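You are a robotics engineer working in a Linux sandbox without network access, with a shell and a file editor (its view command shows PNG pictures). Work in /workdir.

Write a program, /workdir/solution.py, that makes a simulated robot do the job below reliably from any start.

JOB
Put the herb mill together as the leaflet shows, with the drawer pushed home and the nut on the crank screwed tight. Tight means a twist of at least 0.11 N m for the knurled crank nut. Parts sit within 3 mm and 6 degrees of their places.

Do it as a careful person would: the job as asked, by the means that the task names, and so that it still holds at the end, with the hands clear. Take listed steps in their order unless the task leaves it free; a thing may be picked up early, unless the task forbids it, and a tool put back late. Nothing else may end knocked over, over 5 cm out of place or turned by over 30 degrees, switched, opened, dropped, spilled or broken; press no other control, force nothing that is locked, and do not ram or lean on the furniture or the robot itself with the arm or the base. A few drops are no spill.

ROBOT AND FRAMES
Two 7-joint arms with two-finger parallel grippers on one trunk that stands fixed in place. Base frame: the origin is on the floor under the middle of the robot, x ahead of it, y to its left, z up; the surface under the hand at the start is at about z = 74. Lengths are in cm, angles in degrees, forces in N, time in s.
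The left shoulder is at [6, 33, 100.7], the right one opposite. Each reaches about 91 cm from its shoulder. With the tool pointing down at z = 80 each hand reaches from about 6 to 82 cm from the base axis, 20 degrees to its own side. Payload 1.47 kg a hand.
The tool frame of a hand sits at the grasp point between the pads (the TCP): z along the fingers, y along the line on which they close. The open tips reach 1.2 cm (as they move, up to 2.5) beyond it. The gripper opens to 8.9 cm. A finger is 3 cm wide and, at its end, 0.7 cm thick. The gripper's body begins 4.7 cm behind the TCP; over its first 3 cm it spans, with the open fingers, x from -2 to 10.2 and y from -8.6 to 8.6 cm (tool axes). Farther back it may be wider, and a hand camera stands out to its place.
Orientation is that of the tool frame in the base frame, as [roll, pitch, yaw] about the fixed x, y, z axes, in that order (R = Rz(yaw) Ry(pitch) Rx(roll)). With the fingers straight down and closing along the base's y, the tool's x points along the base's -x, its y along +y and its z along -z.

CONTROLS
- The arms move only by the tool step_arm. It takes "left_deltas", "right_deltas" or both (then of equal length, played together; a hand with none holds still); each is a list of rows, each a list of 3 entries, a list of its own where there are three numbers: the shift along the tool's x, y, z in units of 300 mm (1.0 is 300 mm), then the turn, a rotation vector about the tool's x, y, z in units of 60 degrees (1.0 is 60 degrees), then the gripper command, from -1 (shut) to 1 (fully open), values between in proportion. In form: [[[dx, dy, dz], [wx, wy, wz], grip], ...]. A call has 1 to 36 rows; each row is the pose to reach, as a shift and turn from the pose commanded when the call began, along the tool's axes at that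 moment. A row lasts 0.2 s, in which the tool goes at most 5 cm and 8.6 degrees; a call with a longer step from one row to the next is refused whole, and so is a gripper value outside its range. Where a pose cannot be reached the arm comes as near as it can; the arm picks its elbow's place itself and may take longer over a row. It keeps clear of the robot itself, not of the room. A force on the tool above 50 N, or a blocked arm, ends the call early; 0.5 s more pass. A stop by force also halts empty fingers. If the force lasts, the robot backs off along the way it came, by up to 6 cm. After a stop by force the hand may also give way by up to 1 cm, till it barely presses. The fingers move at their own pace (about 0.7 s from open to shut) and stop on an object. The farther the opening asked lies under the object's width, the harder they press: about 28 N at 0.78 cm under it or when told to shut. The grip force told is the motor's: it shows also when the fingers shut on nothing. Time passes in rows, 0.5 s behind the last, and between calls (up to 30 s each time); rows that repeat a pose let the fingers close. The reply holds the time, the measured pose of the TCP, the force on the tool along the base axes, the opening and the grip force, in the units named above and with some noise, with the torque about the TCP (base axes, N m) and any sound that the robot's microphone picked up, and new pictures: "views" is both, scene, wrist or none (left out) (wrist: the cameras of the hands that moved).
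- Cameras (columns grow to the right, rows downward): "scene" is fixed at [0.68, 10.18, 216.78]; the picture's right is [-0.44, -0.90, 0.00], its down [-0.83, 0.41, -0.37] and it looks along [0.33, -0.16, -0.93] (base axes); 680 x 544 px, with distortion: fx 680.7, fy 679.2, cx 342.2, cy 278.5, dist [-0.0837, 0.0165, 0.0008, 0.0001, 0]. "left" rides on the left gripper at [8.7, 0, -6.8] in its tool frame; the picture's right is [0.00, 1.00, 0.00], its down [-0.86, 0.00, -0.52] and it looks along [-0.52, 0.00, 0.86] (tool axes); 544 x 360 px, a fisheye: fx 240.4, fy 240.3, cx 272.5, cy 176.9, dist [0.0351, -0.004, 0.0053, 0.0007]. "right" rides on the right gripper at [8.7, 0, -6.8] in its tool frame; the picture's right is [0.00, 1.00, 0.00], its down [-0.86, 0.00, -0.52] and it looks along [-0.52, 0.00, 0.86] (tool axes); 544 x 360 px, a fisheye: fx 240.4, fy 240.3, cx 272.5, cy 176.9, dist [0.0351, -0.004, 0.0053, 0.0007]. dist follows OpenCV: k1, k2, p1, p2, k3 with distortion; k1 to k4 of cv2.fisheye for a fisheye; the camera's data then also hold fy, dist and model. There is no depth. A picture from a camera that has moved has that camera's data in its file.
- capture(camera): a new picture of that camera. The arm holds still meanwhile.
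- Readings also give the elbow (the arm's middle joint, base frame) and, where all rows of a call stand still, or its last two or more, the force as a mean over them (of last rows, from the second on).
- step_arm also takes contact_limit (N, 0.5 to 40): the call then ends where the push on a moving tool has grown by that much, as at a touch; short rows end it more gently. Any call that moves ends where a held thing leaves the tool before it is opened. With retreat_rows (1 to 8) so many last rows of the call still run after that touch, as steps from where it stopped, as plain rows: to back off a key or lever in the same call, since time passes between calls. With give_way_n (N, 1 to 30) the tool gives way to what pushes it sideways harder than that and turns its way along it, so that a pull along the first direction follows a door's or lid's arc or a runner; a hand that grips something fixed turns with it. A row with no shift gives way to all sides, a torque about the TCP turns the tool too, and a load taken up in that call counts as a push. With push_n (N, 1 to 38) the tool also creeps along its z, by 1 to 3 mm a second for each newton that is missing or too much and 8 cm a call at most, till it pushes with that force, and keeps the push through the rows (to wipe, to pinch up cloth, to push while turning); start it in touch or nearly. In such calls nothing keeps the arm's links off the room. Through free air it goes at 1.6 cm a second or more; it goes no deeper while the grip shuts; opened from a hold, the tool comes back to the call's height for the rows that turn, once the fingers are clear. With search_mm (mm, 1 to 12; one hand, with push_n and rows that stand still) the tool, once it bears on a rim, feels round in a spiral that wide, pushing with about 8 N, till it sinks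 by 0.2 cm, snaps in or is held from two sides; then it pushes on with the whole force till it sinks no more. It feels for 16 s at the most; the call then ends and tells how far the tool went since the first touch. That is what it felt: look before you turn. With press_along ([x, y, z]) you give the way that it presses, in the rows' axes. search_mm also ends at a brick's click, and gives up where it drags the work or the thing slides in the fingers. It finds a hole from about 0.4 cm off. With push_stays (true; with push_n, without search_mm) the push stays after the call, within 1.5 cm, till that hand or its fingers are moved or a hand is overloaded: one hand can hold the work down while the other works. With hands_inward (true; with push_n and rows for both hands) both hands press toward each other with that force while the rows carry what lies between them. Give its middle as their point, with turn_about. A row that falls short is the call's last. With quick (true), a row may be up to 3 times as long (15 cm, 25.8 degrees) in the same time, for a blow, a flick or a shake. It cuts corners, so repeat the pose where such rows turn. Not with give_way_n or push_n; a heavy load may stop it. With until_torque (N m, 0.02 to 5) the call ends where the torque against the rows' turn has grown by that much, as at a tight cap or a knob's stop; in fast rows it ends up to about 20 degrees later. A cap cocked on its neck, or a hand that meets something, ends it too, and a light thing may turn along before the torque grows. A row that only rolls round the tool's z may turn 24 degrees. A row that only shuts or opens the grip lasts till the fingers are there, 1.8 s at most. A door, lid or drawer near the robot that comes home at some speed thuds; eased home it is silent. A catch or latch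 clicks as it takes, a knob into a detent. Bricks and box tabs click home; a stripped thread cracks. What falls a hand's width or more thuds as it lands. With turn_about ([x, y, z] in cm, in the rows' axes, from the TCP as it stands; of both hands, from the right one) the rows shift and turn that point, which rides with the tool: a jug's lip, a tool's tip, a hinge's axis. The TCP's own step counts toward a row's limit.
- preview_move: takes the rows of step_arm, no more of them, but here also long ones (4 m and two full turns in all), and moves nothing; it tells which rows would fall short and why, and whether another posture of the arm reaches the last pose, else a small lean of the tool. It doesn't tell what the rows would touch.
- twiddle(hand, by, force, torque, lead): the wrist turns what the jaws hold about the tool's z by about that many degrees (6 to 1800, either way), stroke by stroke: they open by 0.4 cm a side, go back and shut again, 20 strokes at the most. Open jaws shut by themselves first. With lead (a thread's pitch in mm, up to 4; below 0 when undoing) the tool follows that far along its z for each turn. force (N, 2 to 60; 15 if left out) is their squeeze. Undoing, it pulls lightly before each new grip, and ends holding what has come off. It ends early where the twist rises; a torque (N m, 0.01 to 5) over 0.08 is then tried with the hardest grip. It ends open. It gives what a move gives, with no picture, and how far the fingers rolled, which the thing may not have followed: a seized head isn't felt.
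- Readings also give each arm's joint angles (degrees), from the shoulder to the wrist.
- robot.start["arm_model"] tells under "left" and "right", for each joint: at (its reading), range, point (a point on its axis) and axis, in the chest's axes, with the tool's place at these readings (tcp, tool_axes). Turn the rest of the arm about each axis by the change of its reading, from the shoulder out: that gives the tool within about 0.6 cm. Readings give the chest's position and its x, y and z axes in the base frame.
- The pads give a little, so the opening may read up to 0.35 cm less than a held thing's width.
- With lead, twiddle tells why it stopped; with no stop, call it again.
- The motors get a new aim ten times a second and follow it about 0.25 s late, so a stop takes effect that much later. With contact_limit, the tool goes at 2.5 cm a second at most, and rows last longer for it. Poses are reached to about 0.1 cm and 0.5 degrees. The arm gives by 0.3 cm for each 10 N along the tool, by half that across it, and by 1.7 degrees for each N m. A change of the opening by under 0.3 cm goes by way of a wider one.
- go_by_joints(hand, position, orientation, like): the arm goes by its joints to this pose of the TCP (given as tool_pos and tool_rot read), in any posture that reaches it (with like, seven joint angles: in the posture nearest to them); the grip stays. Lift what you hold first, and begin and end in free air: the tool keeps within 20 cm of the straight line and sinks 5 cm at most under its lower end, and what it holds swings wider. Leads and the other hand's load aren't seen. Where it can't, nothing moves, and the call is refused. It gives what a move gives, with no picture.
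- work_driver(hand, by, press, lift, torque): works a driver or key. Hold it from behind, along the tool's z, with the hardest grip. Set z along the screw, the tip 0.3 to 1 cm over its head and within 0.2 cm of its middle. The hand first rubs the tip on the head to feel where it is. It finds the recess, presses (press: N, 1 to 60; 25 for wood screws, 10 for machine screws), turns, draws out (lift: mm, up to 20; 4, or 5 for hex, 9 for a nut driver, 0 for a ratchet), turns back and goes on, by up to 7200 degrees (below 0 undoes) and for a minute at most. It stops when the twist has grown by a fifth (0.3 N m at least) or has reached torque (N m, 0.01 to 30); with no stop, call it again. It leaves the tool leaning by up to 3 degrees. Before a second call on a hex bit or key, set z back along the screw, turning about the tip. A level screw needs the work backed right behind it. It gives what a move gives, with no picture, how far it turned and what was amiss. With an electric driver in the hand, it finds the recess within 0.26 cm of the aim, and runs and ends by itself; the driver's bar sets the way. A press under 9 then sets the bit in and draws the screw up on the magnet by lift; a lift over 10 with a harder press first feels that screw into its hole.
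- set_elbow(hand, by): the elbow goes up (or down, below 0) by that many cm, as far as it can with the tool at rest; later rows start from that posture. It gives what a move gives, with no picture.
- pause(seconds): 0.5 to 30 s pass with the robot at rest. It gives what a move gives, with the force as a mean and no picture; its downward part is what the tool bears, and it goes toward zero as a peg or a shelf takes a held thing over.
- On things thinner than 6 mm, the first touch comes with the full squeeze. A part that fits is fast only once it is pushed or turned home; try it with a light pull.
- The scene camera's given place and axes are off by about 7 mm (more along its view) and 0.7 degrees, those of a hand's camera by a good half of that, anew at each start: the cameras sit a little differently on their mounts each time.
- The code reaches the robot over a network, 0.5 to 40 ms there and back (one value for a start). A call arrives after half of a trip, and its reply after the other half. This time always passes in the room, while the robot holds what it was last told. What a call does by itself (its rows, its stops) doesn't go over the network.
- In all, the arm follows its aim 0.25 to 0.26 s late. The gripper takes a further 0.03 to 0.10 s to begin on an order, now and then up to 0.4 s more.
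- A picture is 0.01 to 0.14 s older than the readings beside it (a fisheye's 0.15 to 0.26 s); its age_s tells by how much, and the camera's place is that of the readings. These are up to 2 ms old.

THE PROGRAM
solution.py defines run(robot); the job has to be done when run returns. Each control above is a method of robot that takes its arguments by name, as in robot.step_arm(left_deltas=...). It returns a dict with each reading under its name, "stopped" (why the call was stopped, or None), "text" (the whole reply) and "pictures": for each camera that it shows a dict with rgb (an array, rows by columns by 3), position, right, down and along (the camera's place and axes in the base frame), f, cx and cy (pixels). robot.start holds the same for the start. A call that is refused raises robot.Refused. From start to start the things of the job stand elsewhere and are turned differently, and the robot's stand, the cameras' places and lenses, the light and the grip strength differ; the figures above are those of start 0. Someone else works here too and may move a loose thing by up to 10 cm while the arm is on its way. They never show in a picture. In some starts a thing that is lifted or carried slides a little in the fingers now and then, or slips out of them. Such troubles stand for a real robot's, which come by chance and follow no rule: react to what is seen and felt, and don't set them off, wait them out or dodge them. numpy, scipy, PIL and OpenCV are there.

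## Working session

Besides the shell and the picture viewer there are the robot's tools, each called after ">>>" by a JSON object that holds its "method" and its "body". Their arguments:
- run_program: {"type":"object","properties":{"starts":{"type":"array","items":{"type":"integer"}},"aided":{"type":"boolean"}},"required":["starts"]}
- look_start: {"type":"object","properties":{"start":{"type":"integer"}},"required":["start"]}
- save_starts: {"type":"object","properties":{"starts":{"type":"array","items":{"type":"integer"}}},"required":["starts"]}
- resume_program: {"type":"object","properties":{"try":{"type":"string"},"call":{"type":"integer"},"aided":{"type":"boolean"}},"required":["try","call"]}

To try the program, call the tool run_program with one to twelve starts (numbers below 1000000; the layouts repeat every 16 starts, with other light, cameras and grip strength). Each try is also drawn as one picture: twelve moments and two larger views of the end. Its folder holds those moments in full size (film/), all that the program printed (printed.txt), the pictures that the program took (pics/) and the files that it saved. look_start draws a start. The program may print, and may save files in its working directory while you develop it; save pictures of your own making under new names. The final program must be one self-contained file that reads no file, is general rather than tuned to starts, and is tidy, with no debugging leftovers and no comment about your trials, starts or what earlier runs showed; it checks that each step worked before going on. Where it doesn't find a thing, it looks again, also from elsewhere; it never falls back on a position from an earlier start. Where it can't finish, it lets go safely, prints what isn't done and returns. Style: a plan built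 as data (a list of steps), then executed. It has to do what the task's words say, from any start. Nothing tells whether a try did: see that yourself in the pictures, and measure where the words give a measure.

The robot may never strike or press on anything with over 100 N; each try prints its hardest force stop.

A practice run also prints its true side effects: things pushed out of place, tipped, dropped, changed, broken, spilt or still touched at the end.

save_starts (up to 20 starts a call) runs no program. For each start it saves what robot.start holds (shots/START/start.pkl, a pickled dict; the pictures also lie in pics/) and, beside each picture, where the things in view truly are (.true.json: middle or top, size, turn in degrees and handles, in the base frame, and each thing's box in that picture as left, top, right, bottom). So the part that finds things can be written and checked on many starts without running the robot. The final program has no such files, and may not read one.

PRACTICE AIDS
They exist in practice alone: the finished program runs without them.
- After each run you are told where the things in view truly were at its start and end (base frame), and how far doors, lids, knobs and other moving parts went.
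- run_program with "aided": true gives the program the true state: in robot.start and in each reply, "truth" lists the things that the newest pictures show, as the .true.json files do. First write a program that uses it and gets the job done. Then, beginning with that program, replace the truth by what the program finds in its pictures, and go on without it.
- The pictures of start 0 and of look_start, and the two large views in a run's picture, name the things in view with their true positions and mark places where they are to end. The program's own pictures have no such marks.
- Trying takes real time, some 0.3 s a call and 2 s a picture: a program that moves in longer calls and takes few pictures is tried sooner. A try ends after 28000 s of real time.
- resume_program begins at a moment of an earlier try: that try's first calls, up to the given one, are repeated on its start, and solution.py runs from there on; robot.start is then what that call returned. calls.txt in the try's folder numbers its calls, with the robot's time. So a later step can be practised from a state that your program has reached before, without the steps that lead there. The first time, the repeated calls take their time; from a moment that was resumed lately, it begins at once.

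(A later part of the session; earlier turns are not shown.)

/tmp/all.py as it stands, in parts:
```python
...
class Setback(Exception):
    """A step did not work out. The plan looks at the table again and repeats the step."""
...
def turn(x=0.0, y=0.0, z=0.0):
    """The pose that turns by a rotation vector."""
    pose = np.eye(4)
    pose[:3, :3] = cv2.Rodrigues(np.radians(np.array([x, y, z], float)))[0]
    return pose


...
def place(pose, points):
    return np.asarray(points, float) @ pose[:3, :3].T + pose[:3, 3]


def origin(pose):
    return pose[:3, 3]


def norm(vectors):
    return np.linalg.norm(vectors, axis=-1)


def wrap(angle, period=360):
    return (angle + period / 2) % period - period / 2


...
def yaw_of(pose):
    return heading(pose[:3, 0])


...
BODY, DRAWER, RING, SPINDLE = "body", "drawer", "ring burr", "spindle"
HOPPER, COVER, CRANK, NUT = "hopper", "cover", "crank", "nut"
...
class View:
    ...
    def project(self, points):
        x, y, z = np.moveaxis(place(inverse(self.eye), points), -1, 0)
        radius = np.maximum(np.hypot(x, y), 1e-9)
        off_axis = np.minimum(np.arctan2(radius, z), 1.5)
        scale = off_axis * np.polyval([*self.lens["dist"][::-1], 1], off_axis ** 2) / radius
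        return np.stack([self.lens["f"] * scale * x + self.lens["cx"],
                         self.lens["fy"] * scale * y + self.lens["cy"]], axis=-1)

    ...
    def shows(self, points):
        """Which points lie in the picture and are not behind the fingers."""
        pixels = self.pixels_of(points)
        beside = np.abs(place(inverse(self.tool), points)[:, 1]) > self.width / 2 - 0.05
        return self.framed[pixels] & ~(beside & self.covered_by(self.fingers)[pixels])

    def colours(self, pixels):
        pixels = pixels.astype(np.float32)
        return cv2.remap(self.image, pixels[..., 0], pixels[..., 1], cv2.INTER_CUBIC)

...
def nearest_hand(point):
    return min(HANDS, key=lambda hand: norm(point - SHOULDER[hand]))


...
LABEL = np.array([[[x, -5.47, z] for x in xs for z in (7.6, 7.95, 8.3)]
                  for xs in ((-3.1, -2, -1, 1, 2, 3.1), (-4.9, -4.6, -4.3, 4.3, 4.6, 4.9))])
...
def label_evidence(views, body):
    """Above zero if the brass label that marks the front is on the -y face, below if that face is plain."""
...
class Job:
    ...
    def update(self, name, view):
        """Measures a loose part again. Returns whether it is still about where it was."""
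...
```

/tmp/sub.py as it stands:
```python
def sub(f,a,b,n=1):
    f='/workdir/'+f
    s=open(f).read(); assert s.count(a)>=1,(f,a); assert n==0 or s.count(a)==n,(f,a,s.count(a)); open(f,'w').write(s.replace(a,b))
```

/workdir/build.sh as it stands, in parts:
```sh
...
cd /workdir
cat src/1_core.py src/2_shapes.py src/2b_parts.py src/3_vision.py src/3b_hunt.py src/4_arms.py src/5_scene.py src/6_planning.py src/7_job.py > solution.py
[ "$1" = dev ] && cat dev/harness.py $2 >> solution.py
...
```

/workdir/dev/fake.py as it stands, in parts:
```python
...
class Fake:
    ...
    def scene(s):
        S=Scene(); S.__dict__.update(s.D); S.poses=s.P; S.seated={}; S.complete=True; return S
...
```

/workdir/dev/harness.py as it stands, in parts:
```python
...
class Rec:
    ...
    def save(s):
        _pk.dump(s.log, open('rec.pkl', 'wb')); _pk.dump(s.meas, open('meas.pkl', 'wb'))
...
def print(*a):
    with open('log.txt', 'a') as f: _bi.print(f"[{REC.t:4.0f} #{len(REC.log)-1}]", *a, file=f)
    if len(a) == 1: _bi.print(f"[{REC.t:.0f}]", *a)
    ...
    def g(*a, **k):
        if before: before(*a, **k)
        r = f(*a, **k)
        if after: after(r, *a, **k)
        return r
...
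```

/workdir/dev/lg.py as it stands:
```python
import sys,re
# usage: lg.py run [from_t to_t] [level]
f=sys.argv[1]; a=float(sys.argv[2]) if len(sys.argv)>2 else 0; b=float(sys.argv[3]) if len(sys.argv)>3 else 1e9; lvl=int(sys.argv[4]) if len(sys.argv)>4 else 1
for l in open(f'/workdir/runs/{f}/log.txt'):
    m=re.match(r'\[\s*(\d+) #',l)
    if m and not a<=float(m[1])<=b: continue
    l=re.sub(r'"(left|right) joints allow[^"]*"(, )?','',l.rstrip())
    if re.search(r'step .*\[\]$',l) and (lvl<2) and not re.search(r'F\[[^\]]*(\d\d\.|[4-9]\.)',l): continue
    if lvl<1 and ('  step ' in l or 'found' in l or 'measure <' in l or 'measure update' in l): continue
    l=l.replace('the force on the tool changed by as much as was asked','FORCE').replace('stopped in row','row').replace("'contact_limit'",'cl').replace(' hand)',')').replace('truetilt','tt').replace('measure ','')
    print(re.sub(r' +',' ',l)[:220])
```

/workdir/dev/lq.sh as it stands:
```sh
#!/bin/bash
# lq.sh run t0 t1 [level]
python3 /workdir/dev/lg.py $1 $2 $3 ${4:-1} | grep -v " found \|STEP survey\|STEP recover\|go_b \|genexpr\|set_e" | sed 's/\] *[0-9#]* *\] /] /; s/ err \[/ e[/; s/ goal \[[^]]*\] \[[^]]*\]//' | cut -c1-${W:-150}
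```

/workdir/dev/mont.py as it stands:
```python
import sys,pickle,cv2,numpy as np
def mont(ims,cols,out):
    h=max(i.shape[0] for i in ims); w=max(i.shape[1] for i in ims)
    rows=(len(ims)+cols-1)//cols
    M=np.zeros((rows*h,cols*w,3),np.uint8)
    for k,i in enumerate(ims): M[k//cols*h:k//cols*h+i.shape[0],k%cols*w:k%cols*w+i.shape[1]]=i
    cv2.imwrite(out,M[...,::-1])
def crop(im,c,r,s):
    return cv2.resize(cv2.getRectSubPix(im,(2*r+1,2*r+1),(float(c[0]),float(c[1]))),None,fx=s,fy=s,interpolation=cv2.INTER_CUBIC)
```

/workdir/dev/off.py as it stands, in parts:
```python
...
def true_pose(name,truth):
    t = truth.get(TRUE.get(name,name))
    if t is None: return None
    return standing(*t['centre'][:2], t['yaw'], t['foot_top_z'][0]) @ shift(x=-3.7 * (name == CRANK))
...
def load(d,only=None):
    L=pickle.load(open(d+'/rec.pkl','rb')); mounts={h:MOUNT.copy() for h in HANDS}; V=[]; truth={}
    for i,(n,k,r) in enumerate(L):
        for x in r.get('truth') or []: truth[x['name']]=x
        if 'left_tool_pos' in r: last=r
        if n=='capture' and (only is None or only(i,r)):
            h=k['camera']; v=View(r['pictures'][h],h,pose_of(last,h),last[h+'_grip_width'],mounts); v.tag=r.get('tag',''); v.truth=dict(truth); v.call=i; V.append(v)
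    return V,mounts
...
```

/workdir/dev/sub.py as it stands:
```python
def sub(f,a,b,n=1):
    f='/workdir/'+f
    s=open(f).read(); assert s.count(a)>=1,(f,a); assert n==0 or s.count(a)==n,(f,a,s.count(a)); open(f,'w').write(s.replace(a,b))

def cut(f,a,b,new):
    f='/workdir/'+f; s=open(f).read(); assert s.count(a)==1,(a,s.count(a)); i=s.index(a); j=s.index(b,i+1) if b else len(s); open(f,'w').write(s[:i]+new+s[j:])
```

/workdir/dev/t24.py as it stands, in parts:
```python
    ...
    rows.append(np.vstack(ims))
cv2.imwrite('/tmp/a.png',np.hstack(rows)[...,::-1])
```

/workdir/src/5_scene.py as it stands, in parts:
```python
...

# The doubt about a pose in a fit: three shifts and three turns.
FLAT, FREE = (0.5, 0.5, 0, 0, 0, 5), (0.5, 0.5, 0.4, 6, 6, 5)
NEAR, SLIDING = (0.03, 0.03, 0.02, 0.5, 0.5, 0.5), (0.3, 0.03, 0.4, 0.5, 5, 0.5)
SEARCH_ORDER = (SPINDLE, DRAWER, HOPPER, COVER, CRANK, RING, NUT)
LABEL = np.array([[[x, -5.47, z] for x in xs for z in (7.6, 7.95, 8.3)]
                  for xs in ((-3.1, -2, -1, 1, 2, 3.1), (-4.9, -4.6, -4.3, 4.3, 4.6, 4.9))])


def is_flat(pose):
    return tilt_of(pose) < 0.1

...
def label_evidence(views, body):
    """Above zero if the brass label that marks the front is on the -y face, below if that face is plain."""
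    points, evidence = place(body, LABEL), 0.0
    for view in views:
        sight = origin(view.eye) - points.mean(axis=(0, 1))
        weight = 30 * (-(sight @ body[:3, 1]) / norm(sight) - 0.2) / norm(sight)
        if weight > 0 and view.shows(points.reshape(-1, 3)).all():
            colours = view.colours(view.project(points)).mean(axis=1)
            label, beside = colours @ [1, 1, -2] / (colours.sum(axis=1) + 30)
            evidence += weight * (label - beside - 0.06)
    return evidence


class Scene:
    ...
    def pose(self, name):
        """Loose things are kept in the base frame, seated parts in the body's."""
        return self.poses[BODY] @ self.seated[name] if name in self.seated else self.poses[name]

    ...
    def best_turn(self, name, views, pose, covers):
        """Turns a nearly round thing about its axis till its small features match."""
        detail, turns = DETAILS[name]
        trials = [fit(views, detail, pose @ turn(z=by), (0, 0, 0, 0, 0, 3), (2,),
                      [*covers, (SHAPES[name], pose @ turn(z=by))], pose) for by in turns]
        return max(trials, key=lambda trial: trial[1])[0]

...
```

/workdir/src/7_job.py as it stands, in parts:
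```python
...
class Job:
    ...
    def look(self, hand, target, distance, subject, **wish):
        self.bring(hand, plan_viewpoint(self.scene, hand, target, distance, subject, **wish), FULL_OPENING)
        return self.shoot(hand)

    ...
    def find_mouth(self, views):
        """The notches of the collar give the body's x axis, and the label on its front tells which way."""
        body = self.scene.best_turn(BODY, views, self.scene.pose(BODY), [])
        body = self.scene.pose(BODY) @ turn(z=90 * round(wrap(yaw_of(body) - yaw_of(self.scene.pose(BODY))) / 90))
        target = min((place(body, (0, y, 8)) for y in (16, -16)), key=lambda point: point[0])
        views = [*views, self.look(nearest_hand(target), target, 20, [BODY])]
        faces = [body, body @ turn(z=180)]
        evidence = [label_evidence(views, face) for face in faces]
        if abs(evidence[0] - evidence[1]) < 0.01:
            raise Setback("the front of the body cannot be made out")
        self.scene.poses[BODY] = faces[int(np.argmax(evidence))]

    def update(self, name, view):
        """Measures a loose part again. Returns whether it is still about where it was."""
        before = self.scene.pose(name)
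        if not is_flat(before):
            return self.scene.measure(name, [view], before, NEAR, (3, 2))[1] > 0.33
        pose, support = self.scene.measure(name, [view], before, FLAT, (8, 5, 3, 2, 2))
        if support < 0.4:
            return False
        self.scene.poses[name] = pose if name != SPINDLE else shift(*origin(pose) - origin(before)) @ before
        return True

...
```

```bash
cd /workdir && W=220 dev/lq.sh 022_start171 225 272; echo; W=220 dev/lq.sh 022_start166 255 336 | cut -c1-200 | head -50
```

```text
[ 229 #95] step slide_drawer_in/insert {cl: 3} l [44.79 0.31 79.92] F[-0.9, 0.2, -1.6] w5.59 ['row 4 (left): FORCE']
[ 233 #100] step slide_drawer_in/insert {cl: 3} l [44.76 0.22 79.89] F[-0.6, 0.3, 0.4] w5.59 ['row 4 (left): FORCE']
[ 236 #103] step slide_drawer_in/insert {cl: 3} l [44.83 0.42 79.87] F[-0.9, 0.5, -0.7] w5.59 ['row 4 (left): FORCE']
[ 240 #108] step slide_drawer_in/insert {} l [44.63 0.53 80.06] F[-0.7, 0.0, 4.9] w5.59 []
[ 240 #109] step slide_drawer_in/insert {cl: 3} l [44.67 0.53 80.07] F[-0.2, 0.4, 0.7] w5.59 ['row 2 (left): FORCE']
[ 243 #112] step slide_drawer_in/insert {cl: 3} l [45.02 0.37 80.14] F[0.4, 0.1, 0.8] w5.59 ['row 4 (left): FORCE']
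[ 246 #116] step slide_drawer_in/insert {} l [44.59 0.16 80.07] F[-0.3, 2.3, 5.0] w5.59 []
[ 247 #117] step slide_drawer_in/insert {} l [44.59 0.15 80.07] F[-1.6, 2.4, 5.7] w5.59 []
[ 248 #118] step slide_drawer_in/insert {cl: 3} l [44.72 -0.01 80.1 ] F[-0.5, -0.2, 0.5] w5.59 ['row 3 (left): FORCE']
[ 249 #120] step slide_drawer_in/insert {} l [44.45 0.24 80.08] F[-1.0, -1.5, 4.0] w5.59 []
[ 250 #121] step slide_drawer_in/insert {} l [44.46 0.22 80.06] F[-3.3, 1.0, 9.6] w5.59 []
[ 251 #122] step slide_drawer_in/insert {} l [44.48 0.23 80.04] F[-4.8, 1.2, 14.3] w5.59 []
[ 252 #123] step slide_drawer_in/insert {} l [44.5 0.24 80.02] F[-6.0, 1.0, 18.9] w5.59 []
[ 252 #124] step slide_drawer_in/insert {cl: 3} l [44.54 0.23 79.99] F[-0.5, 0.7, 1.3] w5.59 ['row 2 (left): FORCE']
[ 254 #126] step slide_drawer_in/insert {} l [44.55 0.55 79.99] F[-2.1, 0.1, 6.1] w5.59 []
[ 255 #127] step slide_drawer_in/insert {} l [44.56 0.54 79.99] F[-4.1, 1.5, 7.8] w5.59 []
[ 255 #128] step slide_drawer_in/insert {} l [44.58 0.55 79.99] F[-4.6, 0.0, 10.7] w5.59 []
[ 256 #129] step slide_drawer_in/insert {} l [44.59 0.54 79.99] F[-6.2, 1.7, 15.4] w5.59 []
[ 257 #130] step slide_drawer_in/insert {cl: 3} l [44.64 0.53 79.98] F[0.4, -0.2, -0.3] w5.59 ['row 2 (left): FORCE']
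[ 260 #134] step slide_drawer_in/insert {cl: 3} l [44.6 0.68 79.98] F[-1.2, 0.4, 1.5] w5.59 ['row 3 (left): FORCE']
[ 265 #139] step slide_drawer_in/insert {cl: 3} l [45.19 0.43 80.13] F[-0.6, -0.2, 0.0] w5.59 ['row 5 (left): FORCE']
[ 265 #139] INSERTED drawer [-0.17 -0.28 0.16]
[ 266 #140] step slide_drawer_in {'give_way_n': 1.5, cl: 10} l [45.26 0.4 80.21] F[-1.1, 0.5, 0.2] w5.59 ['row 3 (left): FORCE']
[ 267 #141] step slide_drawer_in {'give_way_n': 1.5, cl: 10} l [45.3 0.4 80.24] F[-0.7, 0.9, 1.3] w5.59 ['row 3 (left): FORCE']
[ 268 #142] step slide_drawer_in {'give_way_n': 1.5, cl: 10} l [45.35 0.36 80.29] F[-1.4, 0.4, -0.1] w5.59 ['row 3 (left): FORCE']
[ 269 #143] slide the drawer into the body: the drawer jams
[ 269 #143] PUT drawer [36.99 18.76 74. ] 0

[ 256 #105] check_in_hand drawer 0.65 [ 63.64 -11.57 75.8 ] yaw 51.3 tilt 2.6 moved [ 0.1 -0.08 -0.23] e[ 0.14 -0.07 0.4 0.33] tt 3
[ 256 #105] check_in_hand drawer 0.68 [ 63.64 -11.57 75.78] yaw 51.3 tilt 2.7 moved [ 0.1 -0.08 -0.25] e[ 0.14 -0.07 0.38 0.32] tt 3
[ 256 #105] check_body body 0.72 [53.41 -3.2 74. ] yaw 51.5 tilt 0.0 moved [-0.07 -0.07 0. ] e[-0.09 -0.1 0. 0.5 ] tt 0
[ 259 #109] step slide_drawer_in/insert {cl: 3} r [ 63.09 -11.02 80.17] F[-0.2, 0.6, -1.5] w5.6 ['row 4 (right): FORCE']
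[ 262 #112] step slide_drawer_in/insert {cl: 3} r [ 63.25 -10.87 80.02] F[0.2, -0.6, -0.5] w5.6 ['row 4 (right): FORCE']
[ 267 #118] step slide_drawer_in/insert {cl: 3} r [ 63.14 -11. 79.97] F[-2.1, -0.1, 3.6] w5.6 ['row 4 (right): FORCE']
[ 268 #120] step slide_drawer_in/insert {} r [ 63.37 -11.32 79.98] F[2.0, 0.9, 4.0] w5.6 []
[ 272 #124] step slide_drawer_in/insert {cl: 3} r [ 63.24 -11.19 79.98] F[0.0, -0.5, 1.2] w5.6 ['row 3 (right): FORCE']
[ 277 #130] step slide_drawer_in/insert {cl: 3} r [ 63.05 -10.8 80.28] F[1.2, -0.1, -1.0] w5.6 ['row 5 (right): FORCE']
[ 280 #134] step slide_drawer_in/insert {cl: 3} r [ 63.19 -10.67 80.04] F[-0.6, -0.6, -0.6] w5.6 ['row 4 (right): FORCE']
[ 283 #138] step slide_drawer_in/insert {} r [ 63.48 -10.94 79.98] F[3.3, 0.7, 4.5] w5.6 []
[ 284 #139] step slide_drawer_in/insert {} r [ 63.47 -10.94 79.98] F[1.7, 0.5, 5.8] w5.6 []
[ 285 #140] step slide_drawer_in/insert {cl: 3} r [ 63.26 -10.95 79.96] F[-0.3, 1.1, 1.6] w5.6 ['row 4 (right): FORCE']
[ 288 #145] step slide_drawer_in/insert {} r [ 63.34 -11.28 79.93] F[0.1, 0.0, 4.9] w5.6 []
[ 290 #146] step slide_drawer_in/insert {cl: 3} r [ 63.22 -11.26 79.96] F[-1.7, 0.7, 0.6] w5.6 ['row 3 (right): FORCE']
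[ 294 #151] step slide_drawer_in/insert {cl: 3} r [ 62.83 -11.12 80.08] F[1.6, -0.8, -0.4] w5.6 ['row 5 (right): FORCE']
[ 297 #155] step slide_drawer_in/insert {cl: 3} r [ 63.02 -11.02 80.28] F[1.2, -0.8, -1.0] w5.6 ['row 4 (right): FORCE']
[ 300 #158] step slide_drawer_in/insert {cl: 3} r [ 63.16 -10.79 80.34] F[0.6, -0.9, 0.0] w5.6 ['row 4 (right): FORCE']
[ 304 #162] step slide_drawer_in/insert {cl: 3} r [ 63.33 -10.53 80.06] F[0.3, -0.8, -0.8] w5.6 ['row 4 (right): FORCE']
[ 306 #165] step slide_drawer_in/insert {} r [ 63.59 -10.78 79.96] F[-0.6, 1.3, 4.8] w5.6 []
[ 306 #166] step slide_drawer_in/insert {} r [ 63.58 -10.76 79.94] F[-1.0, -0.1, 6.4] w5.6 []
[ 307 #167] step slide_drawer_in/insert {} r [ 63.58 -10.77 79.94] F[0.3, 1.8, 8.7] w5.6 []
[ 308 #168] step slide_drawer_in/insert {cl: 3} r [ 63.55 -10.75 79.95] F[0.3, 1.0, -0.6] w5.6 ['row 3 (right): FORCE']
[ 310 #171] step slide_drawer_in/insert {} r [ 63.56 -11.13 79.92] F[0.4, -0.5, 8.2] w5.6 []
[ 311 #172] step slide_drawer_in/insert {} r [ 63.55 -11.15 79.93] F[2.3, 0.8, 7.1] w5.6 []
[ 312 #173] step slide_drawer_in/insert {} r [ 63.55 -11.15 79.92] F[1.5, 0.3, 10.1] w5.6 []
[ 313 #174] step slide_drawer_in/insert {cl: 3} r [ 63.52 -11.16 79.91] F[0.1, 0.0, 1.2] w5.6 ['row 3 (right): FORCE']
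[ 316 #178] step slide_drawer_in/insert {} r [ 63.26 -11.38 79.9 ] F[0.1, 1.3, 4.8] w5.6 []
[ 316 #179] step slide_drawer_in/insert {} r [ 63.25 -11.39 79.9 ] F[0.1, 1.9, 5.8] w5.6 []
[ 317 #180] step slide_drawer_in/insert {cl: 3} r [ 63.2 -11.37 79.92] F[-0.7, 0.3, 0.3] w5.6 ['row 3 (right): FORCE']
[ 320 #183] step slide_drawer_in/insert {cl: 3} r [ 62.77 -11.21 80.06] F[0.7, -1.0, -0.7] w5.6 ['row 5 (right): FORCE']
[ 324 #187] step slide_drawer_in/insert {cl: 3} r [ 62.89 -11.14 80.48] F[1.0, -0.7, -1.6] w5.6 ['row 4 (right): FORCE']
[ 328 #193] step slide_drawer_in/insert {cl: 3} r [ 63.05 -10.94 80.51] F[-0.2, -0.3, -1.3] w5.6 ['row 4 (right): FORCE']
[ 332 #197] step slide_drawer_in/insert {cl: 3} r [ 63.17 -10.7 80.31] F[1.5, -0.8, -0.9] w5.6 ['row 4 (right): FORCE']
[ 334 #199] slide the drawer into the body: the drawer does not go in
[ 334 #199] PUT drawer [ 34.99 -14.51 74. ] 0
```

```bash
cd /workdir && W=220 dev/lq.sh 022_start171 195 228; echo; W=220 dev/lq.sh 022_start166 225 257 | cut -c1-200 | head -50; grep -h "INSERTED drawer" runs/02*/log.txt | cut -c1-60 | tr '\n' ' '
```

```text
[ 195 #73] PICK ring burr False left lean 16 twist -76 w 4.64 e[ 0.26 0.37 0.98 -1.77] tt 19
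[ 195 #73] PUT ring burr [ 31. -12.5 74. ] 0
[ 201 #75] step make_room/set_aside/put_down {cl: 3} l [ 31.2 -12.11 77.33] F[0.5, 1.1, 1.5] w4.58 ['row 9 (left): FORCE']
[ 208 #79] update drawer 0.79 [56.44 30.98 74.8 ] yaw -135.5 tilt 0.0 moved [-0.04 -0.07 -0. ] e[-0.06 -0.02 -0. -0.51] tt 0
[ 212 #81] update drawer 0.75 [56.39 30.95 74.8 ] yaw -135.7 tilt 0.0 moved [-0.05 -0.03 -0. ] e[-0.11 -0.05 -0. -0.66] tt 0
[ 219 #88] PICK drawer True left lean 0 twist -44 w 5.59 e[-0.08 0.08 -0.01 -0.7 ] tt 0
[ 223 #90] check_in_hand drawer 0.53 [44.17 0.64 76.12] yaw -110.9 tilt 0.3 moved [-0.04 -0.04 -0.07] e[-0.13 -0.06 0.32 0.12] tt 2
[ 223 #90] check_in_hand drawer 0.69 [44.15 0.64 76.07] yaw -111.3 tilt 2.2 moved [-0.06 -0.03 -0.11] e[-0.15 -0.06 0.27 -0.3 ] tt 2
[ 223 #90] check_in_hand drawer 0.30 [44.35 0.59 76.29] yaw -111.0 tilt 6.7 moved [-0.23 0.06 -0.18] e[ 0.05 -0.11 0.49 -0.04] tt 2
[ 223 #90] check_in_hand drawer 0.45 [44.15 0.66 76.1 ] yaw -110.7 tilt 6.4 moved [ 0.35 -0.18 0.12] e[-0.15 -0.04 0.3 0.34] tt 2
[ 223 #90] check_in_hand drawer 0.42 [44.41 0.55 75.84] yaw -111.3 tilt 1.5 moved [ 0.2 -0.12 0.16] e[ 0.11 -0.15 0.04 -0.34] tt 2
[ 223 #90] check_in_hand drawer 0.27 [44.37 0.62 75.95] yaw -110.9 tilt 8.5 moved [-0.21 0.09 -0.03] e[ 0.07 -0.08 0.15 0.06] tt 2
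[ 223 #90] check_in_hand drawer 0.30 [43.96 0.75 75.44] yaw -111.1 tilt 10.8 moved [ 0.16 -0.09 -0.04] e[-0.34 0.05 -0.36 -0.12] tt 2
[ 223 #90] check_in_hand drawer 0.46 [44.11 0.79 75.5 ] yaw -111.0 tilt 2.1 moved [-0.1 0.12 0.32] e[-0.19 0.09 -0.3 -0.03] tt 2
[ 223 #90] check_in_hand drawer 0.38 [44.23 0.66 75.77] yaw -112.0 tilt 5.3 moved [-0.35 0.13 0.29] e[-0.07 -0.04 -0.03 -1.01] tt 2
[ 223 #90] check_in_hand drawer 0.31 [43.96 0.75 75.43] yaw -111.1 tilt 10.8 moved [ 0.16 -0.08 0.46] e[-0.34 0.05 -0.37 -0.1 ] tt 2
[ 223 #90] check_in_hand drawer 0.31 [44.01 0.69 74.85] yaw -111.4 tilt 1.3 moved [-0.2 0.02 0.17] e[-0.29 -0.01 -0.95 -0.4 ] tt 2
[ 223 #90] check_in_hand drawer 0.26 [44.89 0.39 75.16] yaw -111.3 tilt 13.3 moved [ 0.31 -0.15 0.18] e[ 0.59 -0.31 -0.64 -0.29] tt 2
[ 223 #90] check_in_hand drawer 0.20 [43.87 0.96 74.54] yaw -109.3 tilt 10.2 moved [0.07 0.13 0.06] e[-0.43 0.26 -1.26 1.7 ] tt 2
[ 223 #90] check_body body 0.52 [56.46 -4.07 74. ] yaw -110.8 tilt 0.0 moved [-0.04 0.03 0. ] e[-0.04 0.03 0. 0.15] tt 0

[ 230 #92] update drawer 0.72 [40.54 14.04 74. ] yaw -98.4 tilt 0.0 moved [-0.03 0.03 -0. ] e[-0.06 0.04 -0. -0.43] tt 0
[ 242 #96] update drawer 0.69 [40.53 14.02 74. ] yaw -98.3 tilt 0.0 moved [-0.01 -0.02 0. ] e[-0.07 0.02 -0. -0.31] tt 0
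[ 250 #103] PICK drawer True right lean 0 twist -63 w 5.6 e[-0.01 0.02 0.05 -0.8 ] tt 0
[ 256 #105] check_in_hand drawer 0.65 [ 63.64 -11.57 75.8 ] yaw 51.3 tilt 2.6 moved [ 0.1 -0.08 -0.23] e[ 0.14 -0.07 0.4 0.33] tt 3
[ 256 #105] check_in_hand drawer 0.68 [ 63.64 -11.57 75.78] yaw 51.3 tilt 2.7 moved [ 0.1 -0.08 -0.25] e[ 0.14 -0.07 0.38 0.32] tt 3
[ 256 #105] check_body body 0.72 [53.41 -3.2 74. ] yaw 51.5 tilt 0.0 moved [-0.07 -0.07 0. ] e[-0.09 -0.1 0. 0.5 ] tt 0
[ 249 #92]   INSERTED drawer [ 0.02 -0.07 -0.02] [ 239 #99]   INSERTED drawer [0.06 0.6  0.07] [ 182 #67]   INSERTED drawer [0.08 0.73 0.08] [ 190 #77]   INSERTED drawer [ 0.02 -0.21 -0.  ] [ 243 #87]   INSERTED drawer [-0.07  0.71  0.05] [ 322 #125]   INSERTED drawer [0.08 0.6  0.01] [ 229 #85]   INSERTED drawer [ 0.01  0.71 -0.  ] [ 212 #86]   INSERTED drawer [-0.03  0.6   0.09] [ 312 #104]   INSERTED drawer [0.11 0.6  0.01] [ 235 #91]   INSERTED drawer [-0.07  0.54 -0.11] [ 119 #49]   INSERTED drawer [ 0.11  0.6  -0.01] [ 201 #87]   INSERTED drawer [-0.03  0.55 -0.01] [ 226 #101]   INSERTED drawer [-0.01  0.52 -0.05] [ 174 #74]   INSERTED drawer [-0.09  0.62  0.03] [ 209 #89]   INSERTED drawer [ 0.1   0.44 -0.03] [ 227 #104]   INSERTED drawer [0.09 0.61 0.1 ] [ 196 #96]   INSERTED drawer [-0.08  0.56 -0.  ] [ 178 #75]   INSERTED drawer [ 0.06  0.75 -0.07] [ 236 #103]   INSERTED drawer [0.1  0.31 0.02] [ 234 #113]   INSERTED drawer [-0.07  0.45  0.  ] [ 394 #166]   INSERTED drawer [ 0.04  0.6  -0.09] [ 230 #109]   INSERTED drawer [0.01 0.58 0.13] [ 309 #125]   INSERTED drawer [ 0.03  0.55 -0.08] [ 276 #113]   INSERTED drawer [-0.16  0.58 -0.03] [ 226 #101]   INSERTED drawer [0.08 0.62 0.03] [ 411 #201]   INSERTED drawer [0.11 0.05 0.08] [ 531 #252]   INSERTED drawer [0.01 0.61 0.52] [ 180 #78]   INSERTED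 drawer [0.08 0.6  0.09] [ 414 #241]   INSERTED drawer [0.25 0.54 0.05] [ 312 #126]   INSERTED drawer [ 0.06  0.58 -0.05] [ 156 #67]   INSERTED drawer [ 0.04  0.66 -0.03] [ 199 #86]   INSERTED drawer [-0.05  0.45 -0.04] [ 235 #91]   INSERTED drawer [0.1  0.49 0.07] [ 265 #139]   INSERTED drawer [-0.17 -0.28  0.16] [ 341 #180]   INSERTED drawer [-0.01  0.58 -0.06] 
```

```bash
cd /workdir/dev && cat > t26.py <<'EOF'
from off import *
for d in sorted(glob.glob('/workdir/runs/02*_start*')):
    if not os.path.exists(d+'/meas.pkl'): continue
    V,mounts=load(d,lambda i,r:i<75 and any(t in r['tag'] for t in ('tour','look_around','find_mouth'))); M=pickle.load(open(d+'/meas.pkl','rb'))
    if not M: continue
    mounts.update(M[-1][8]); ends=[i for i,v in enumerate(V) if 'find_mouth' in v.tag]; s=0
    for e in ends:
        W=V[s:e+1]; s=e+1; T=true_pose(BODY,W[-1].truth)
        f=[label_evidence([v],T) for v in W]; b=[label_evidence([v],T@turn(z=180)) for v in W]
        print(d[-12:],f'yaw {yaw_of(T):.0f} front {sum(f):.3f} back {sum(b):.3f} diff {sum(f)-sum(b):.3f} | last {f[-1]:.3f} {b[-1]:.3f}', 'n',np.count_nonzero(f),np.count_nonzero(b),flush=True)
EOF
python3 t26.py
```

```text
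020_start113 yaw -131 front 0.197 back -0.019 diff 0.215 | last 0.035 0.000 n 6 2
020_start114 yaw 82 front 0.000 back -0.028 diff 0.028 | last 0.000 -0.020 n 0 3
020_start115 yaw -86 front 0.021 back 0.000 diff 0.021 | last 0.021 0.000 n 1 0
020_start117 yaw -101 front 0.014 back 0.000 diff 0.014 | last 0.012 0.000 n 4 0
020_start118 yaw 51 front 0.063 back -0.056 diff 0.119 | last 0.000 -0.015 n 3 4
020_start119 yaw -11 front 0.174 back -0.042 diff 0.216 | last 0.000 0.000 n 4 2
020_start120 yaw -112 front 0.002 back -0.012 diff 0.015 | last 0.000 0.000 n 1 2
020_start121 yaw -58 front 0.139 back -0.002 diff 0.141 | last 0.038 0.000 n 5 2
020_start122 yaw -4 front 0.096 back -0.055 diff 0.151 | last 0.038 0.000 n 4 2
020_start123 yaw -110 front 0.067 back 0.000 diff 0.067 | last 0.030 0.000 n 3 0
021_start124 yaw -58 front 0.008 back -0.017 diff 0.024 | last 0.004 0.000 n 3 2
021_start125 yaw -151 front 0.119 back -0.036 diff 0.155 | last 0.021 0.000 n 4 2
021_start126 yaw 68 front 0.000 back -0.052 diff 0.052 | last 0.000 -0.012 n 0 5
021_start127 yaw -165 front 0.087 back -0.072 diff 0.159 | last 0.037 0.000 n 3 4
021_start128 yaw 71 front 0.019 back -0.024 diff 0.043 | last 0.000 -0.012 n 1 4
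021_start130 yaw 82 front 0.000 back -0.032 diff 0.032 | last 0.000 -0.023 n 0 3
021_start132 yaw -68 front 0.027 back -0.001 diff 0.027 | last 0.017 0.000 n 4 1
021_start133 yaw -101 front 0.016 back 0.000 diff 0.016 | last 0.013 0.000 n 4 0
021_start136 yaw -112 front 0.002 back -0.014 diff 0.017 | last 0.000 0.000 n 1 2
021_start139 yaw -110 front 0.058 back 0.000 diff 0.058 | last 0.024 0.000 n 3 0
021_start146 yaw 82 front 0.000 back -0.027 diff 0.027 | last 0.000 -0.021 n 0 3
021_start155 yaw -110 front 0.062 back 0.000 diff 0.062 | last 0.026 0.000 n 3 0
022_start160 yaw 71 front 0.017 back -0.021 diff 0.039 | last 0.000 -0.009 n 1 4
022_start161 yaw -131 front 0.166 back -0.028 diff 0.195 | last 0.033 0.000 n 6 2
022_start162 yaw 82 front 0.000 back -0.025 diff 0.025 | last 0.000 -0.017 n 0 3
022_start163 yaw -86 front 0.008 back 0.000 diff 0.008 | last 0.008 0.000 n 1 0
022_start163 yaw -86 front 0.011 back 0.000 diff 0.011 | last 0.011 0.000 n 1 0
022_start164 yaw -68 front 0.033 back -0.002 diff 0.036 | last 0.022 0.000 n 4 1
022_start165 yaw -101 front 0.030 back 0.000 diff 0.030 | last 0.023 0.000 n 4 0
022_start166 yaw 51 front 0.060 back -0.050 diff 0.110 | last 0.000 -0.016 n 3 4
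022_start167 yaw -11 front 0.123 back -0.036 diff 0.159 | last 0.000 0.000 n 3 2
022_start168 yaw -112 front 0.007 back -0.012 diff 0.019 | last 0.000 0.000 n 1 2
022_start169 yaw -58 front 0.136 back -0.002 diff 0.138 | last 0.039 0.000 n 5 2
022_start170 yaw -4 front 0.132 back -0.051 diff 0.182 | last 0.020 0.000 n 5 2
022_start171 yaw -110 front 0.039 back 0.000 diff 0.039 | last 0.014 0.000 n 3 0
```

```bash
cd /workdir/dev && cat > t27.py <<'EOF'
from off import *
R=[];ims=[]
for d in sorted(glob.glob('/workdir/runs/02*_start*')):
    if not os.path.exists(d+'/meas.pkl'): continue
    V,mounts=load(d,lambda i,r:i<45 and any(t in r['tag'] for t in ('tour','look_around','find_mouth'))); M=pickle.load(open(d+'/meas.pkl','rb'))
    if not M: continue
    mounts.update(M[-1][8]); e=[i for i,v in enumerate(V) if 'find_mouth' in v.tag][0]; T=true_pose(BODY,V[e].truth); out=[]
    for k,B in enumerate((T,T@turn(z=180))):
        points=place(B,LABEL)
        for v in V[:e+1]:
            sight=origin(v.eye)-points.mean(axis=(0,1)); c=-(sight@B[:3,1])/norm(sight); w=30*(c-.2)/norm(sight)
            if w>0 and v.shows(points.reshape(-1,3)).all():
                col=v.colours(v.project(points)).mean(axis=1); a,b=col@[1,1,-2]/(col.sum(axis=1)+30)
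                R.append((k,w,c,norm(sight),a-b,a,b,*col.mean(axis=1)))
                if v is V[e] and k==0 and a-b<.115 or k==1 and a-b>.03 and w>.1:
                    p=v.project(points.mean(axis=(0,1))[None])[0]; im=cv2.resize(cv2.getRectSubPix(v.lens['rgb'],(160,160),tuple(map(float,p))),(320,320),interpolation=cv2.INTER_CUBIC); im=(255*(im/255.)**.7).astype(np.uint8)
                    for q in v.project(points.reshape(-1,3)): cv2.circle(im,tuple(((q-p+80)*2).astype(int).tolist()),1,(255,0,0),-1)
                    cv2.putText(im,f'{d[-3:]} {k} {a-b:.2f} w{w:.2f}',(4,16),0,.5,(255,255,255)); ims.append(im)
R=np.array(R); np.save('/tmp/lab.npy',R)
for k in (0,1):
    for lo,hi in ((0,.1),(.1,.2),(.2,.3),(.3,.5),(.5,9)):
        r=R[(R[:,0]==k)&(R[:,1]>lo)&(R[:,1]<=hi)]
        if len(r): print(k,lo,hi,len(r),np.percentile(r[:,4],[0,10,50,90,100]).round(3).tolist())
ims=ims[:9]; ims+=[np.zeros_like(ims[0])]*(-len(ims)%3)
cv2.imwrite('/tmp/a.png',np.vstack([np.hstack(ims[i:i+3]) for i in range(0,len(ims),3)])[...,::-1])
EOF
python3 t27.py
```

```text
0 0 0.1 24 [0.031, 0.059, 0.076, 0.108, 0.119]
0 0.1 0.2 20 [0.061, 0.08, 0.109, 0.153, 0.238]
0 0.2 0.3 29 [0.092, 0.111, 0.18, 0.212, 0.224]
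0 0.3 0.5 20 [0.132, 0.148, 0.21, 0.241, 0.27]
1 0 0.1 28 [-0.029, -0.017, -0.008, 0.025, 0.052]
1 0.1 0.2 15 [-0.069, -0.061, -0.027, -0.011, 0.006]
1 0.2 0.3 17 [-0.048, -0.032, -0.003, 0.02, 0.044]
1 0.3 0.5 5 [-0.02, -0.016, -0.005, 0.004, 0.005]
```

View /tmp/a.png

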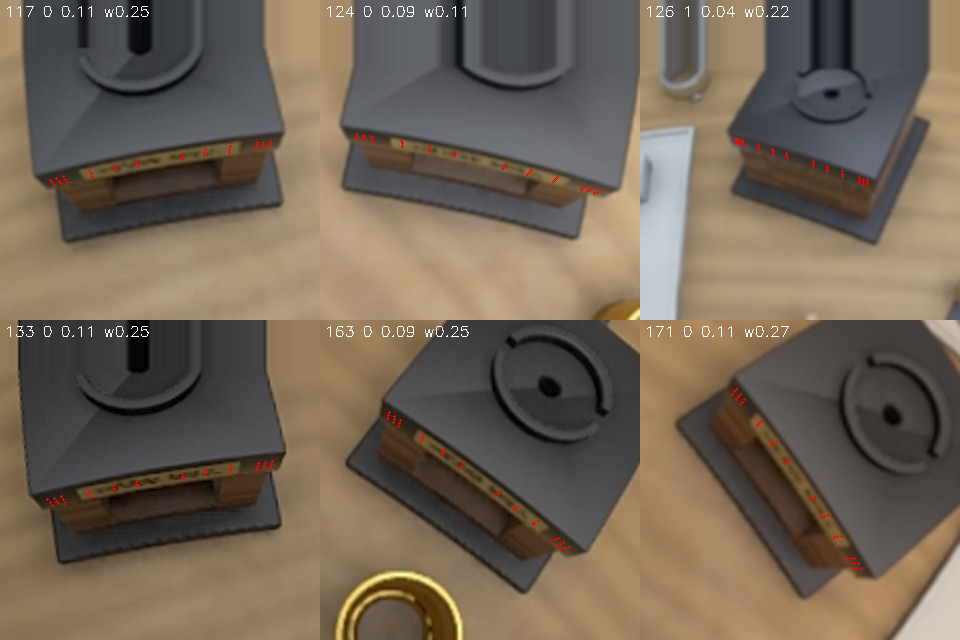

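```bash
cd /workdir/dev && cat > t28.py <<'EOF'
from off import *
R=[]
LAB=np.array([[[x,-5.47,z] for x in xs for z in (7.5,7.8,8.1,8.4)] for xs in (np.linspace(-3.2,3.2,12),np.r_[np.linspace(-5,-4.2,6),np.linspace(4.2,5,6)])])
for d in sorted(glob.glob('/workdir/runs/02*_start*')):
    if not os.path.exists(d+'/meas.pkl'): continue
    V,mounts=load(d,lambda i,r:i<45 and any(t in r['tag'] for t in ('tour','look_around','find_mouth'))); M=pickle.load(open(d+'/meas.pkl','rb'))
    if not M: continue
    mounts.update(M[-1][8]); e=[i for i,v in enumerate(V) if 'find_mouth' in v.tag][0]; T=true_pose(BODY,V[e].truth)
    for k,B in enumerate((T,T@turn(z=180))):
        points=place(B,LAB)
        for v in V[:e+1]:
            sight=origin(v.eye)-points.mean(axis=(0,1)); c=-(sight@B[:3,1])/norm(sight); w=30*(c-.2)/norm(sight)
            if w>0 and v.shows(points.reshape(-1,3)).all():
                col=v.colours(v.project(points)); y=col@[1,1,-2]/(col.sum(axis=-1)+30); g=col@[0,3,-3]/(col.sum(axis=-1)+30); raw=col@[1,1,-2]/(col.sum(axis=-1).mean(axis=1)[1]+30)
                R.append((k,w,*(np.subtract(*f) for f in (y.mean(1),np.percentile(y,75,axis=1),g.mean(1),np.percentile(g,75,axis=1),raw.mean(1),np.percentile(raw,75,axis=1)))))
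R=np.array(R)
for j in range(2,8):
  print('stat',j)
  for lo,hi in ((0,.1),(.1,.2),(.2,9)):
    print('  ',lo,hi,*[np.percentile(R[(R[:,0]==k)&(R[:,1]>lo)&(R[:,1]<=hi)][:,j],[0,10,50,90,100]).round(3).tolist() for k in (0,1)])
EOF
python3 t28.py
```

```text
stat 2
   0 0.1 [0.053, 0.057, 0.076, 0.111, 0.131] [-0.022, -0.014, -0.0, 0.019, 0.038]
   0.1 0.2 [0.065, 0.085, 0.115, 0.165, 0.204] [-0.061, -0.053, -0.02, 0.002, 0.016]
   0.2 9 [0.094, 0.123, 0.185, 0.215, 0.245] [-0.047, -0.029, -0.001, 0.02, 0.031]
stat 3
   0 0.1 [-0.005, 0.043, 0.066, 0.087, 0.11] [-0.035, -0.025, -0.01, 0.017, 0.03]
   0.1 0.2 [0.036, 0.049, 0.08, 0.115, 0.183] [-0.109, -0.093, -0.053, -0.02, -0.006]
   0.2 9 [0.084, 0.105, 0.14, 0.195, 0.226] [-0.075, -0.054, -0.029, -0.007, -0.0]
stat 4
   0 0.1 [0.08, 0.094, 0.111, 0.156, 0.175] [-0.031, -0.016, -0.001, 0.023, 0.039]
   0.1 0.2 [0.109, 0.125, 0.161, 0.223, 0.255] [-0.069, -0.056, -0.024, 0.005, 0.012]
   0.2 9 [0.138, 0.169, 0.241, 0.282, 0.308] [-0.049, -0.033, -0.002, 0.02, 0.031]
stat 5
   0 0.1 [0.013, 0.079, 0.106, 0.133, 0.154] [-0.047, -0.029, -0.016, 0.017, 0.04]
   0.1 0.2 [0.07, 0.085, 0.126, 0.173, 0.236] [-0.119, -0.1, -0.057, -0.021, -0.016]
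   0.2 9 [0.127, 0.155, 0.199, 0.263, 0.296] [-0.085, -0.062, -0.029, -0.007, 0.007]
stat 6
   0 0.1 [0.06, 0.126, 0.176, 0.224, 0.241] [-0.062, -0.051, -0.033, -0.005, 0.001]
   0.1 0.2 [0.171, 0.193, 0.249, 0.357, 0.402] [-0.089, -0.076, -0.051, -0.036, -0.031]
   0.2 9 [0.219, 0.298, 0.451, 0.676, 0.81] [-0.055, -0.05, -0.022, 0.0, 0.027]
stat 7
   0 0.1 [-0.023, 0.061, 0.148, 0.207, 0.251] [-0.142, -0.133, -0.081, -0.007, 0.003]
   0.1 0.2 [0.096, 0.142, 0.219, 0.328, 0.412] [-0.168, -0.15, -0.116, -0.09, -0.043]
   0.2 9 [0.188, 0.279, 0.455, 0.69, 0.867] [-0.088, -0.079, -0.057, -0.016, -0.007]
```

```bash
cd /workdir/dev && python3 - <<'EOF'
from sub import *
sub('src/5_scene.py','''LABEL = np.array([[[x, -5.47, z] for x in xs for z in (7.6, 7.95, 8.3)]
                  for xs in ((-3.1, -2, -1, 1, 2, 3.1), (-4.9, -4.6, -4.3, 4.3, 4.6, 4.9))])
''','''# Points on the label of the body's front, and points on the dark rim to both sides of it.
LABEL = np.array([[[side * x, -5.47, z] for side, x, z in product((1, -1), np.linspace(*span, 6), (7.5, 7.8, 8.1, 8.4))]
                  for span in ((0.3, 3.2), (4.2, 5))])
''')
sub('src/5_scene.py','''            colours = view.colours(view.project(points)).mean(axis=1)
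            label, beside = colours @ [1, 1, -2] / (colours.sum(axis=1) + 30)
            evidence += weight * (label - beside - 0.06)
''','''            label, beside = view.colours(view.project(points)).mean(axis=1)
            evidence += weight * ((label - beside) @ [1, 1, -2] / (beside.sum() + 30) - 0.1)
''')
sub('src/5_scene.py','''# The doubt about a pose in a fit: three shifts and three turns.
FLAT, FREE = (0.5, 0.5, 0, 0, 0, 5), (0.5, 0.5, 0.4, 6, 6, 5)
NEAR, SLIDING = (0.03, 0.03, 0.02, 0.5, 0.5, 0.5), (0.3, 0.03, 0.4, 0.5, 5, 0.5)
SEARCH_ORDER = (SPINDLE, DRAWER, HOPPER, COVER, CRANK, RING, NUT)
''','''SEARCH_ORDER = (SPINDLE, DRAWER, HOPPER, COVER, CRANK, RING, NUT)

# The doubt about a pose in a fit: three shifts and three turns.
FLAT, FREE = (0.5, 0.5, 0, 0, 0, 5), (0.5, 0.5, 0.4, 6, 6, 5)
NEAR, SLIDING = (0.03, 0.03, 0.02, 0.5, 0.5, 0.5), (0.3, 0.03, 0.4, 0.5, 5, 0.5)

''')
cut('src/7_job.py','''        body = self.scene.best_turn(BODY, views, self.scene.pose(BODY), [])''','''    def update(self''','''        scene, body = self.scene, self.scene.pose(BODY)
        quarters = round(wrap(yaw_of(scene.best_turn(BODY, views, body, [])) - yaw_of(body)) / 90)
        faces = [body @ turn(z=90 * quarters + by) for by in (0, 180)]
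        for distance, turned in ((16, 0), (20, 60), (20, -60)):
            target = min((place(face, (0, -distance, 8)) for face in faces), key=lambda point: point[0])
            views = [*views, self.look(nearest_hand(target), target, 20, [BODY], turned=turned)]
            evidence = [label_evidence(views, face) for face in faces]
            if abs(evidence[0] - evidence[1]) > 0.015:
                scene.poses[BODY] = faces[int(np.argmax(evidence))]
                return
        raise Setback("the front of the body cannot be made out")

''')
EOF
sed -i "s/print(d\[-12:\],f'yaw/print(d[-12:],[round(fit([w for w in W[:-1]],DETAILS[BODY][0],T@turn(z=by),(0,0,0,0,0,3),(2,),[(SHAPES[BODY],T@turn(z=by))],T)[1],3).item() for by in (0,90)],f'yaw/" t26.py; python3 t26.py
```

```text
020_start113 [0.754, 0.683] yaw -131 front 0.436 back -0.030 diff 0.465 | last 0.060 0.000 n 6 2
020_start114 [0.703, 0.633] yaw 82 front 0.000 back -0.051 diff 0.051 | last 0.000 -0.037 n 0 3
020_start115 [0.685, 0.61] yaw -86 front 0.049 back 0.000 diff 0.049 | last 0.049 0.000 n 1 0
020_start117 [0.756, 0.677] yaw -101 front 0.051 back 0.000 diff 0.051 | last 0.042 0.000 n 4 0
020_start118 [0.654, 0.605] yaw 51 front 0.178 back -0.106 diff 0.284 | last 0.000 -0.033 n 3 4
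020_start119 [0.695, 0.64] yaw -11 front 0.458 back -0.077 diff 0.536 | last 0.000 0.000 n 3 2
020_start120 [0.734, 0.66] yaw -112 front 0.008 back -0.024 diff 0.031 | last 0.000 0.000 n 1 2
020_start121 [0.704, 0.63] yaw -58 front 0.384 back -0.010 diff 0.393 | last 0.086 0.000 n 5 2
020_start122 [0.657, 0.608] yaw -4 front 0.350 back -0.079 diff 0.429 | last 0.127 0.000 n 4 2
020_start123 [0.672, 0.607] yaw -110 front 0.247 back 0.000 diff 0.247 | last 0.122 0.000 n 3 0
021_start124 [0.666, 0.599] yaw -58 front 0.024 back -0.030 diff 0.054 | last 0.012 0.000 n 3 2
021_start125 [0.677, 0.593] yaw -151 front 0.424 back -0.065 diff 0.489 | last 0.067 0.000 n 4 2
021_start126 [0.579, 0.529] yaw 68 front 0.000 back -0.118 diff 0.118 | last 0.000 -0.027 n 0 5
021_start127 [0.676, 0.612] yaw -165 front 0.215 back -0.112 diff 0.327 | last 0.096 0.000 n 3 4
021_start128 [0.618, 0.568] yaw 71 front 0.022 back -0.057 diff 0.079 | last 0.000 -0.030 n 1 4
021_start130 [0.676, 0.603] yaw 82 front 0.000 back -0.059 diff 0.059 | last 0.000 -0.042 n 0 3
021_start132 [0.609, 0.554] yaw -68 front 0.094 back -0.001 diff 0.095 | last 0.059 0.000 n 4 1
021_start133 [0.774, 0.691] yaw -101 front 0.063 back 0.000 diff 0.063 | last 0.045 0.000 n 4 0
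021_start136 [0.725, 0.649] yaw -112 front 0.014 back -0.025 diff 0.039 | last 0.000 0.000 n 1 2
021_start139 [0.691, 0.62] yaw -110 front 0.178 back 0.000 diff 0.178 | last 0.079 0.000 n 3 0
021_start146 [0.707, 0.633] yaw 82 front 0.000 back -0.048 diff 0.048 | last 0.000 -0.036 n 0 3
021_start155 [0.706, 0.64] yaw -110 front 0.190 back 0.000 diff 0.190 | last 0.079 0.000 n 3 0
022_start160 [0.619, 0.575] yaw 71 front 0.023 back -0.052 diff 0.074 | last 0.000 -0.027 n 1 4
022_start161 [0.712, 0.642] yaw -131 front 0.404 back -0.045 diff 0.449 | last 0.052 0.000 n 6 2
022_start162 [0.722, 0.643] yaw 82 front 0.000 back -0.052 diff 0.052 | last 0.000 -0.037 n 0 3
022_start163 [0.758, 0.68] yaw -86 front 0.055 back 0.000 diff 0.055 | last 0.055 0.000 n 1 0
022_start163 [0.791, 0.711] yaw -86 front 0.069 back 0.000 diff 0.069 | last 0.069 0.000 n 1 0
022_start164 [0.694, 0.624] yaw -68 front 0.168 back -0.005 diff 0.173 | last 0.101 0.000 n 4 1
022_start165 [0.713, 0.634] yaw -101 front 0.080 back 0.000 diff 0.080 | last 0.063 0.000 n 4 0
022_start166 [0.668, 0.597] yaw 51 front 0.197 back -0.095 diff 0.293 | last 0.000 -0.032 n 3 4
022_start167 [0.637, 0.583] yaw -11 front 0.484 back -0.071 diff 0.555 | last 0.000 0.000 n 3 2
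022_start168 [0.599, 0.532] yaw -112 front 0.026 back -0.028 diff 0.054 | last 0.000 0.000 n 1 2
022_start169 [0.658, 0.592] yaw -58 front 0.338 back -0.009 diff 0.348 | last 0.079 0.000 n 5 2
022_start170 [0.676, 0.626] yaw -4 front 0.526 back -0.073 diff 0.599 | last 0.087 0.000 n 5 2
022_start171 [0.681, 0.619] yaw -110 front 0.192 back 0.000 diff 0.192 | last 0.081 0.000 n 3 0
```

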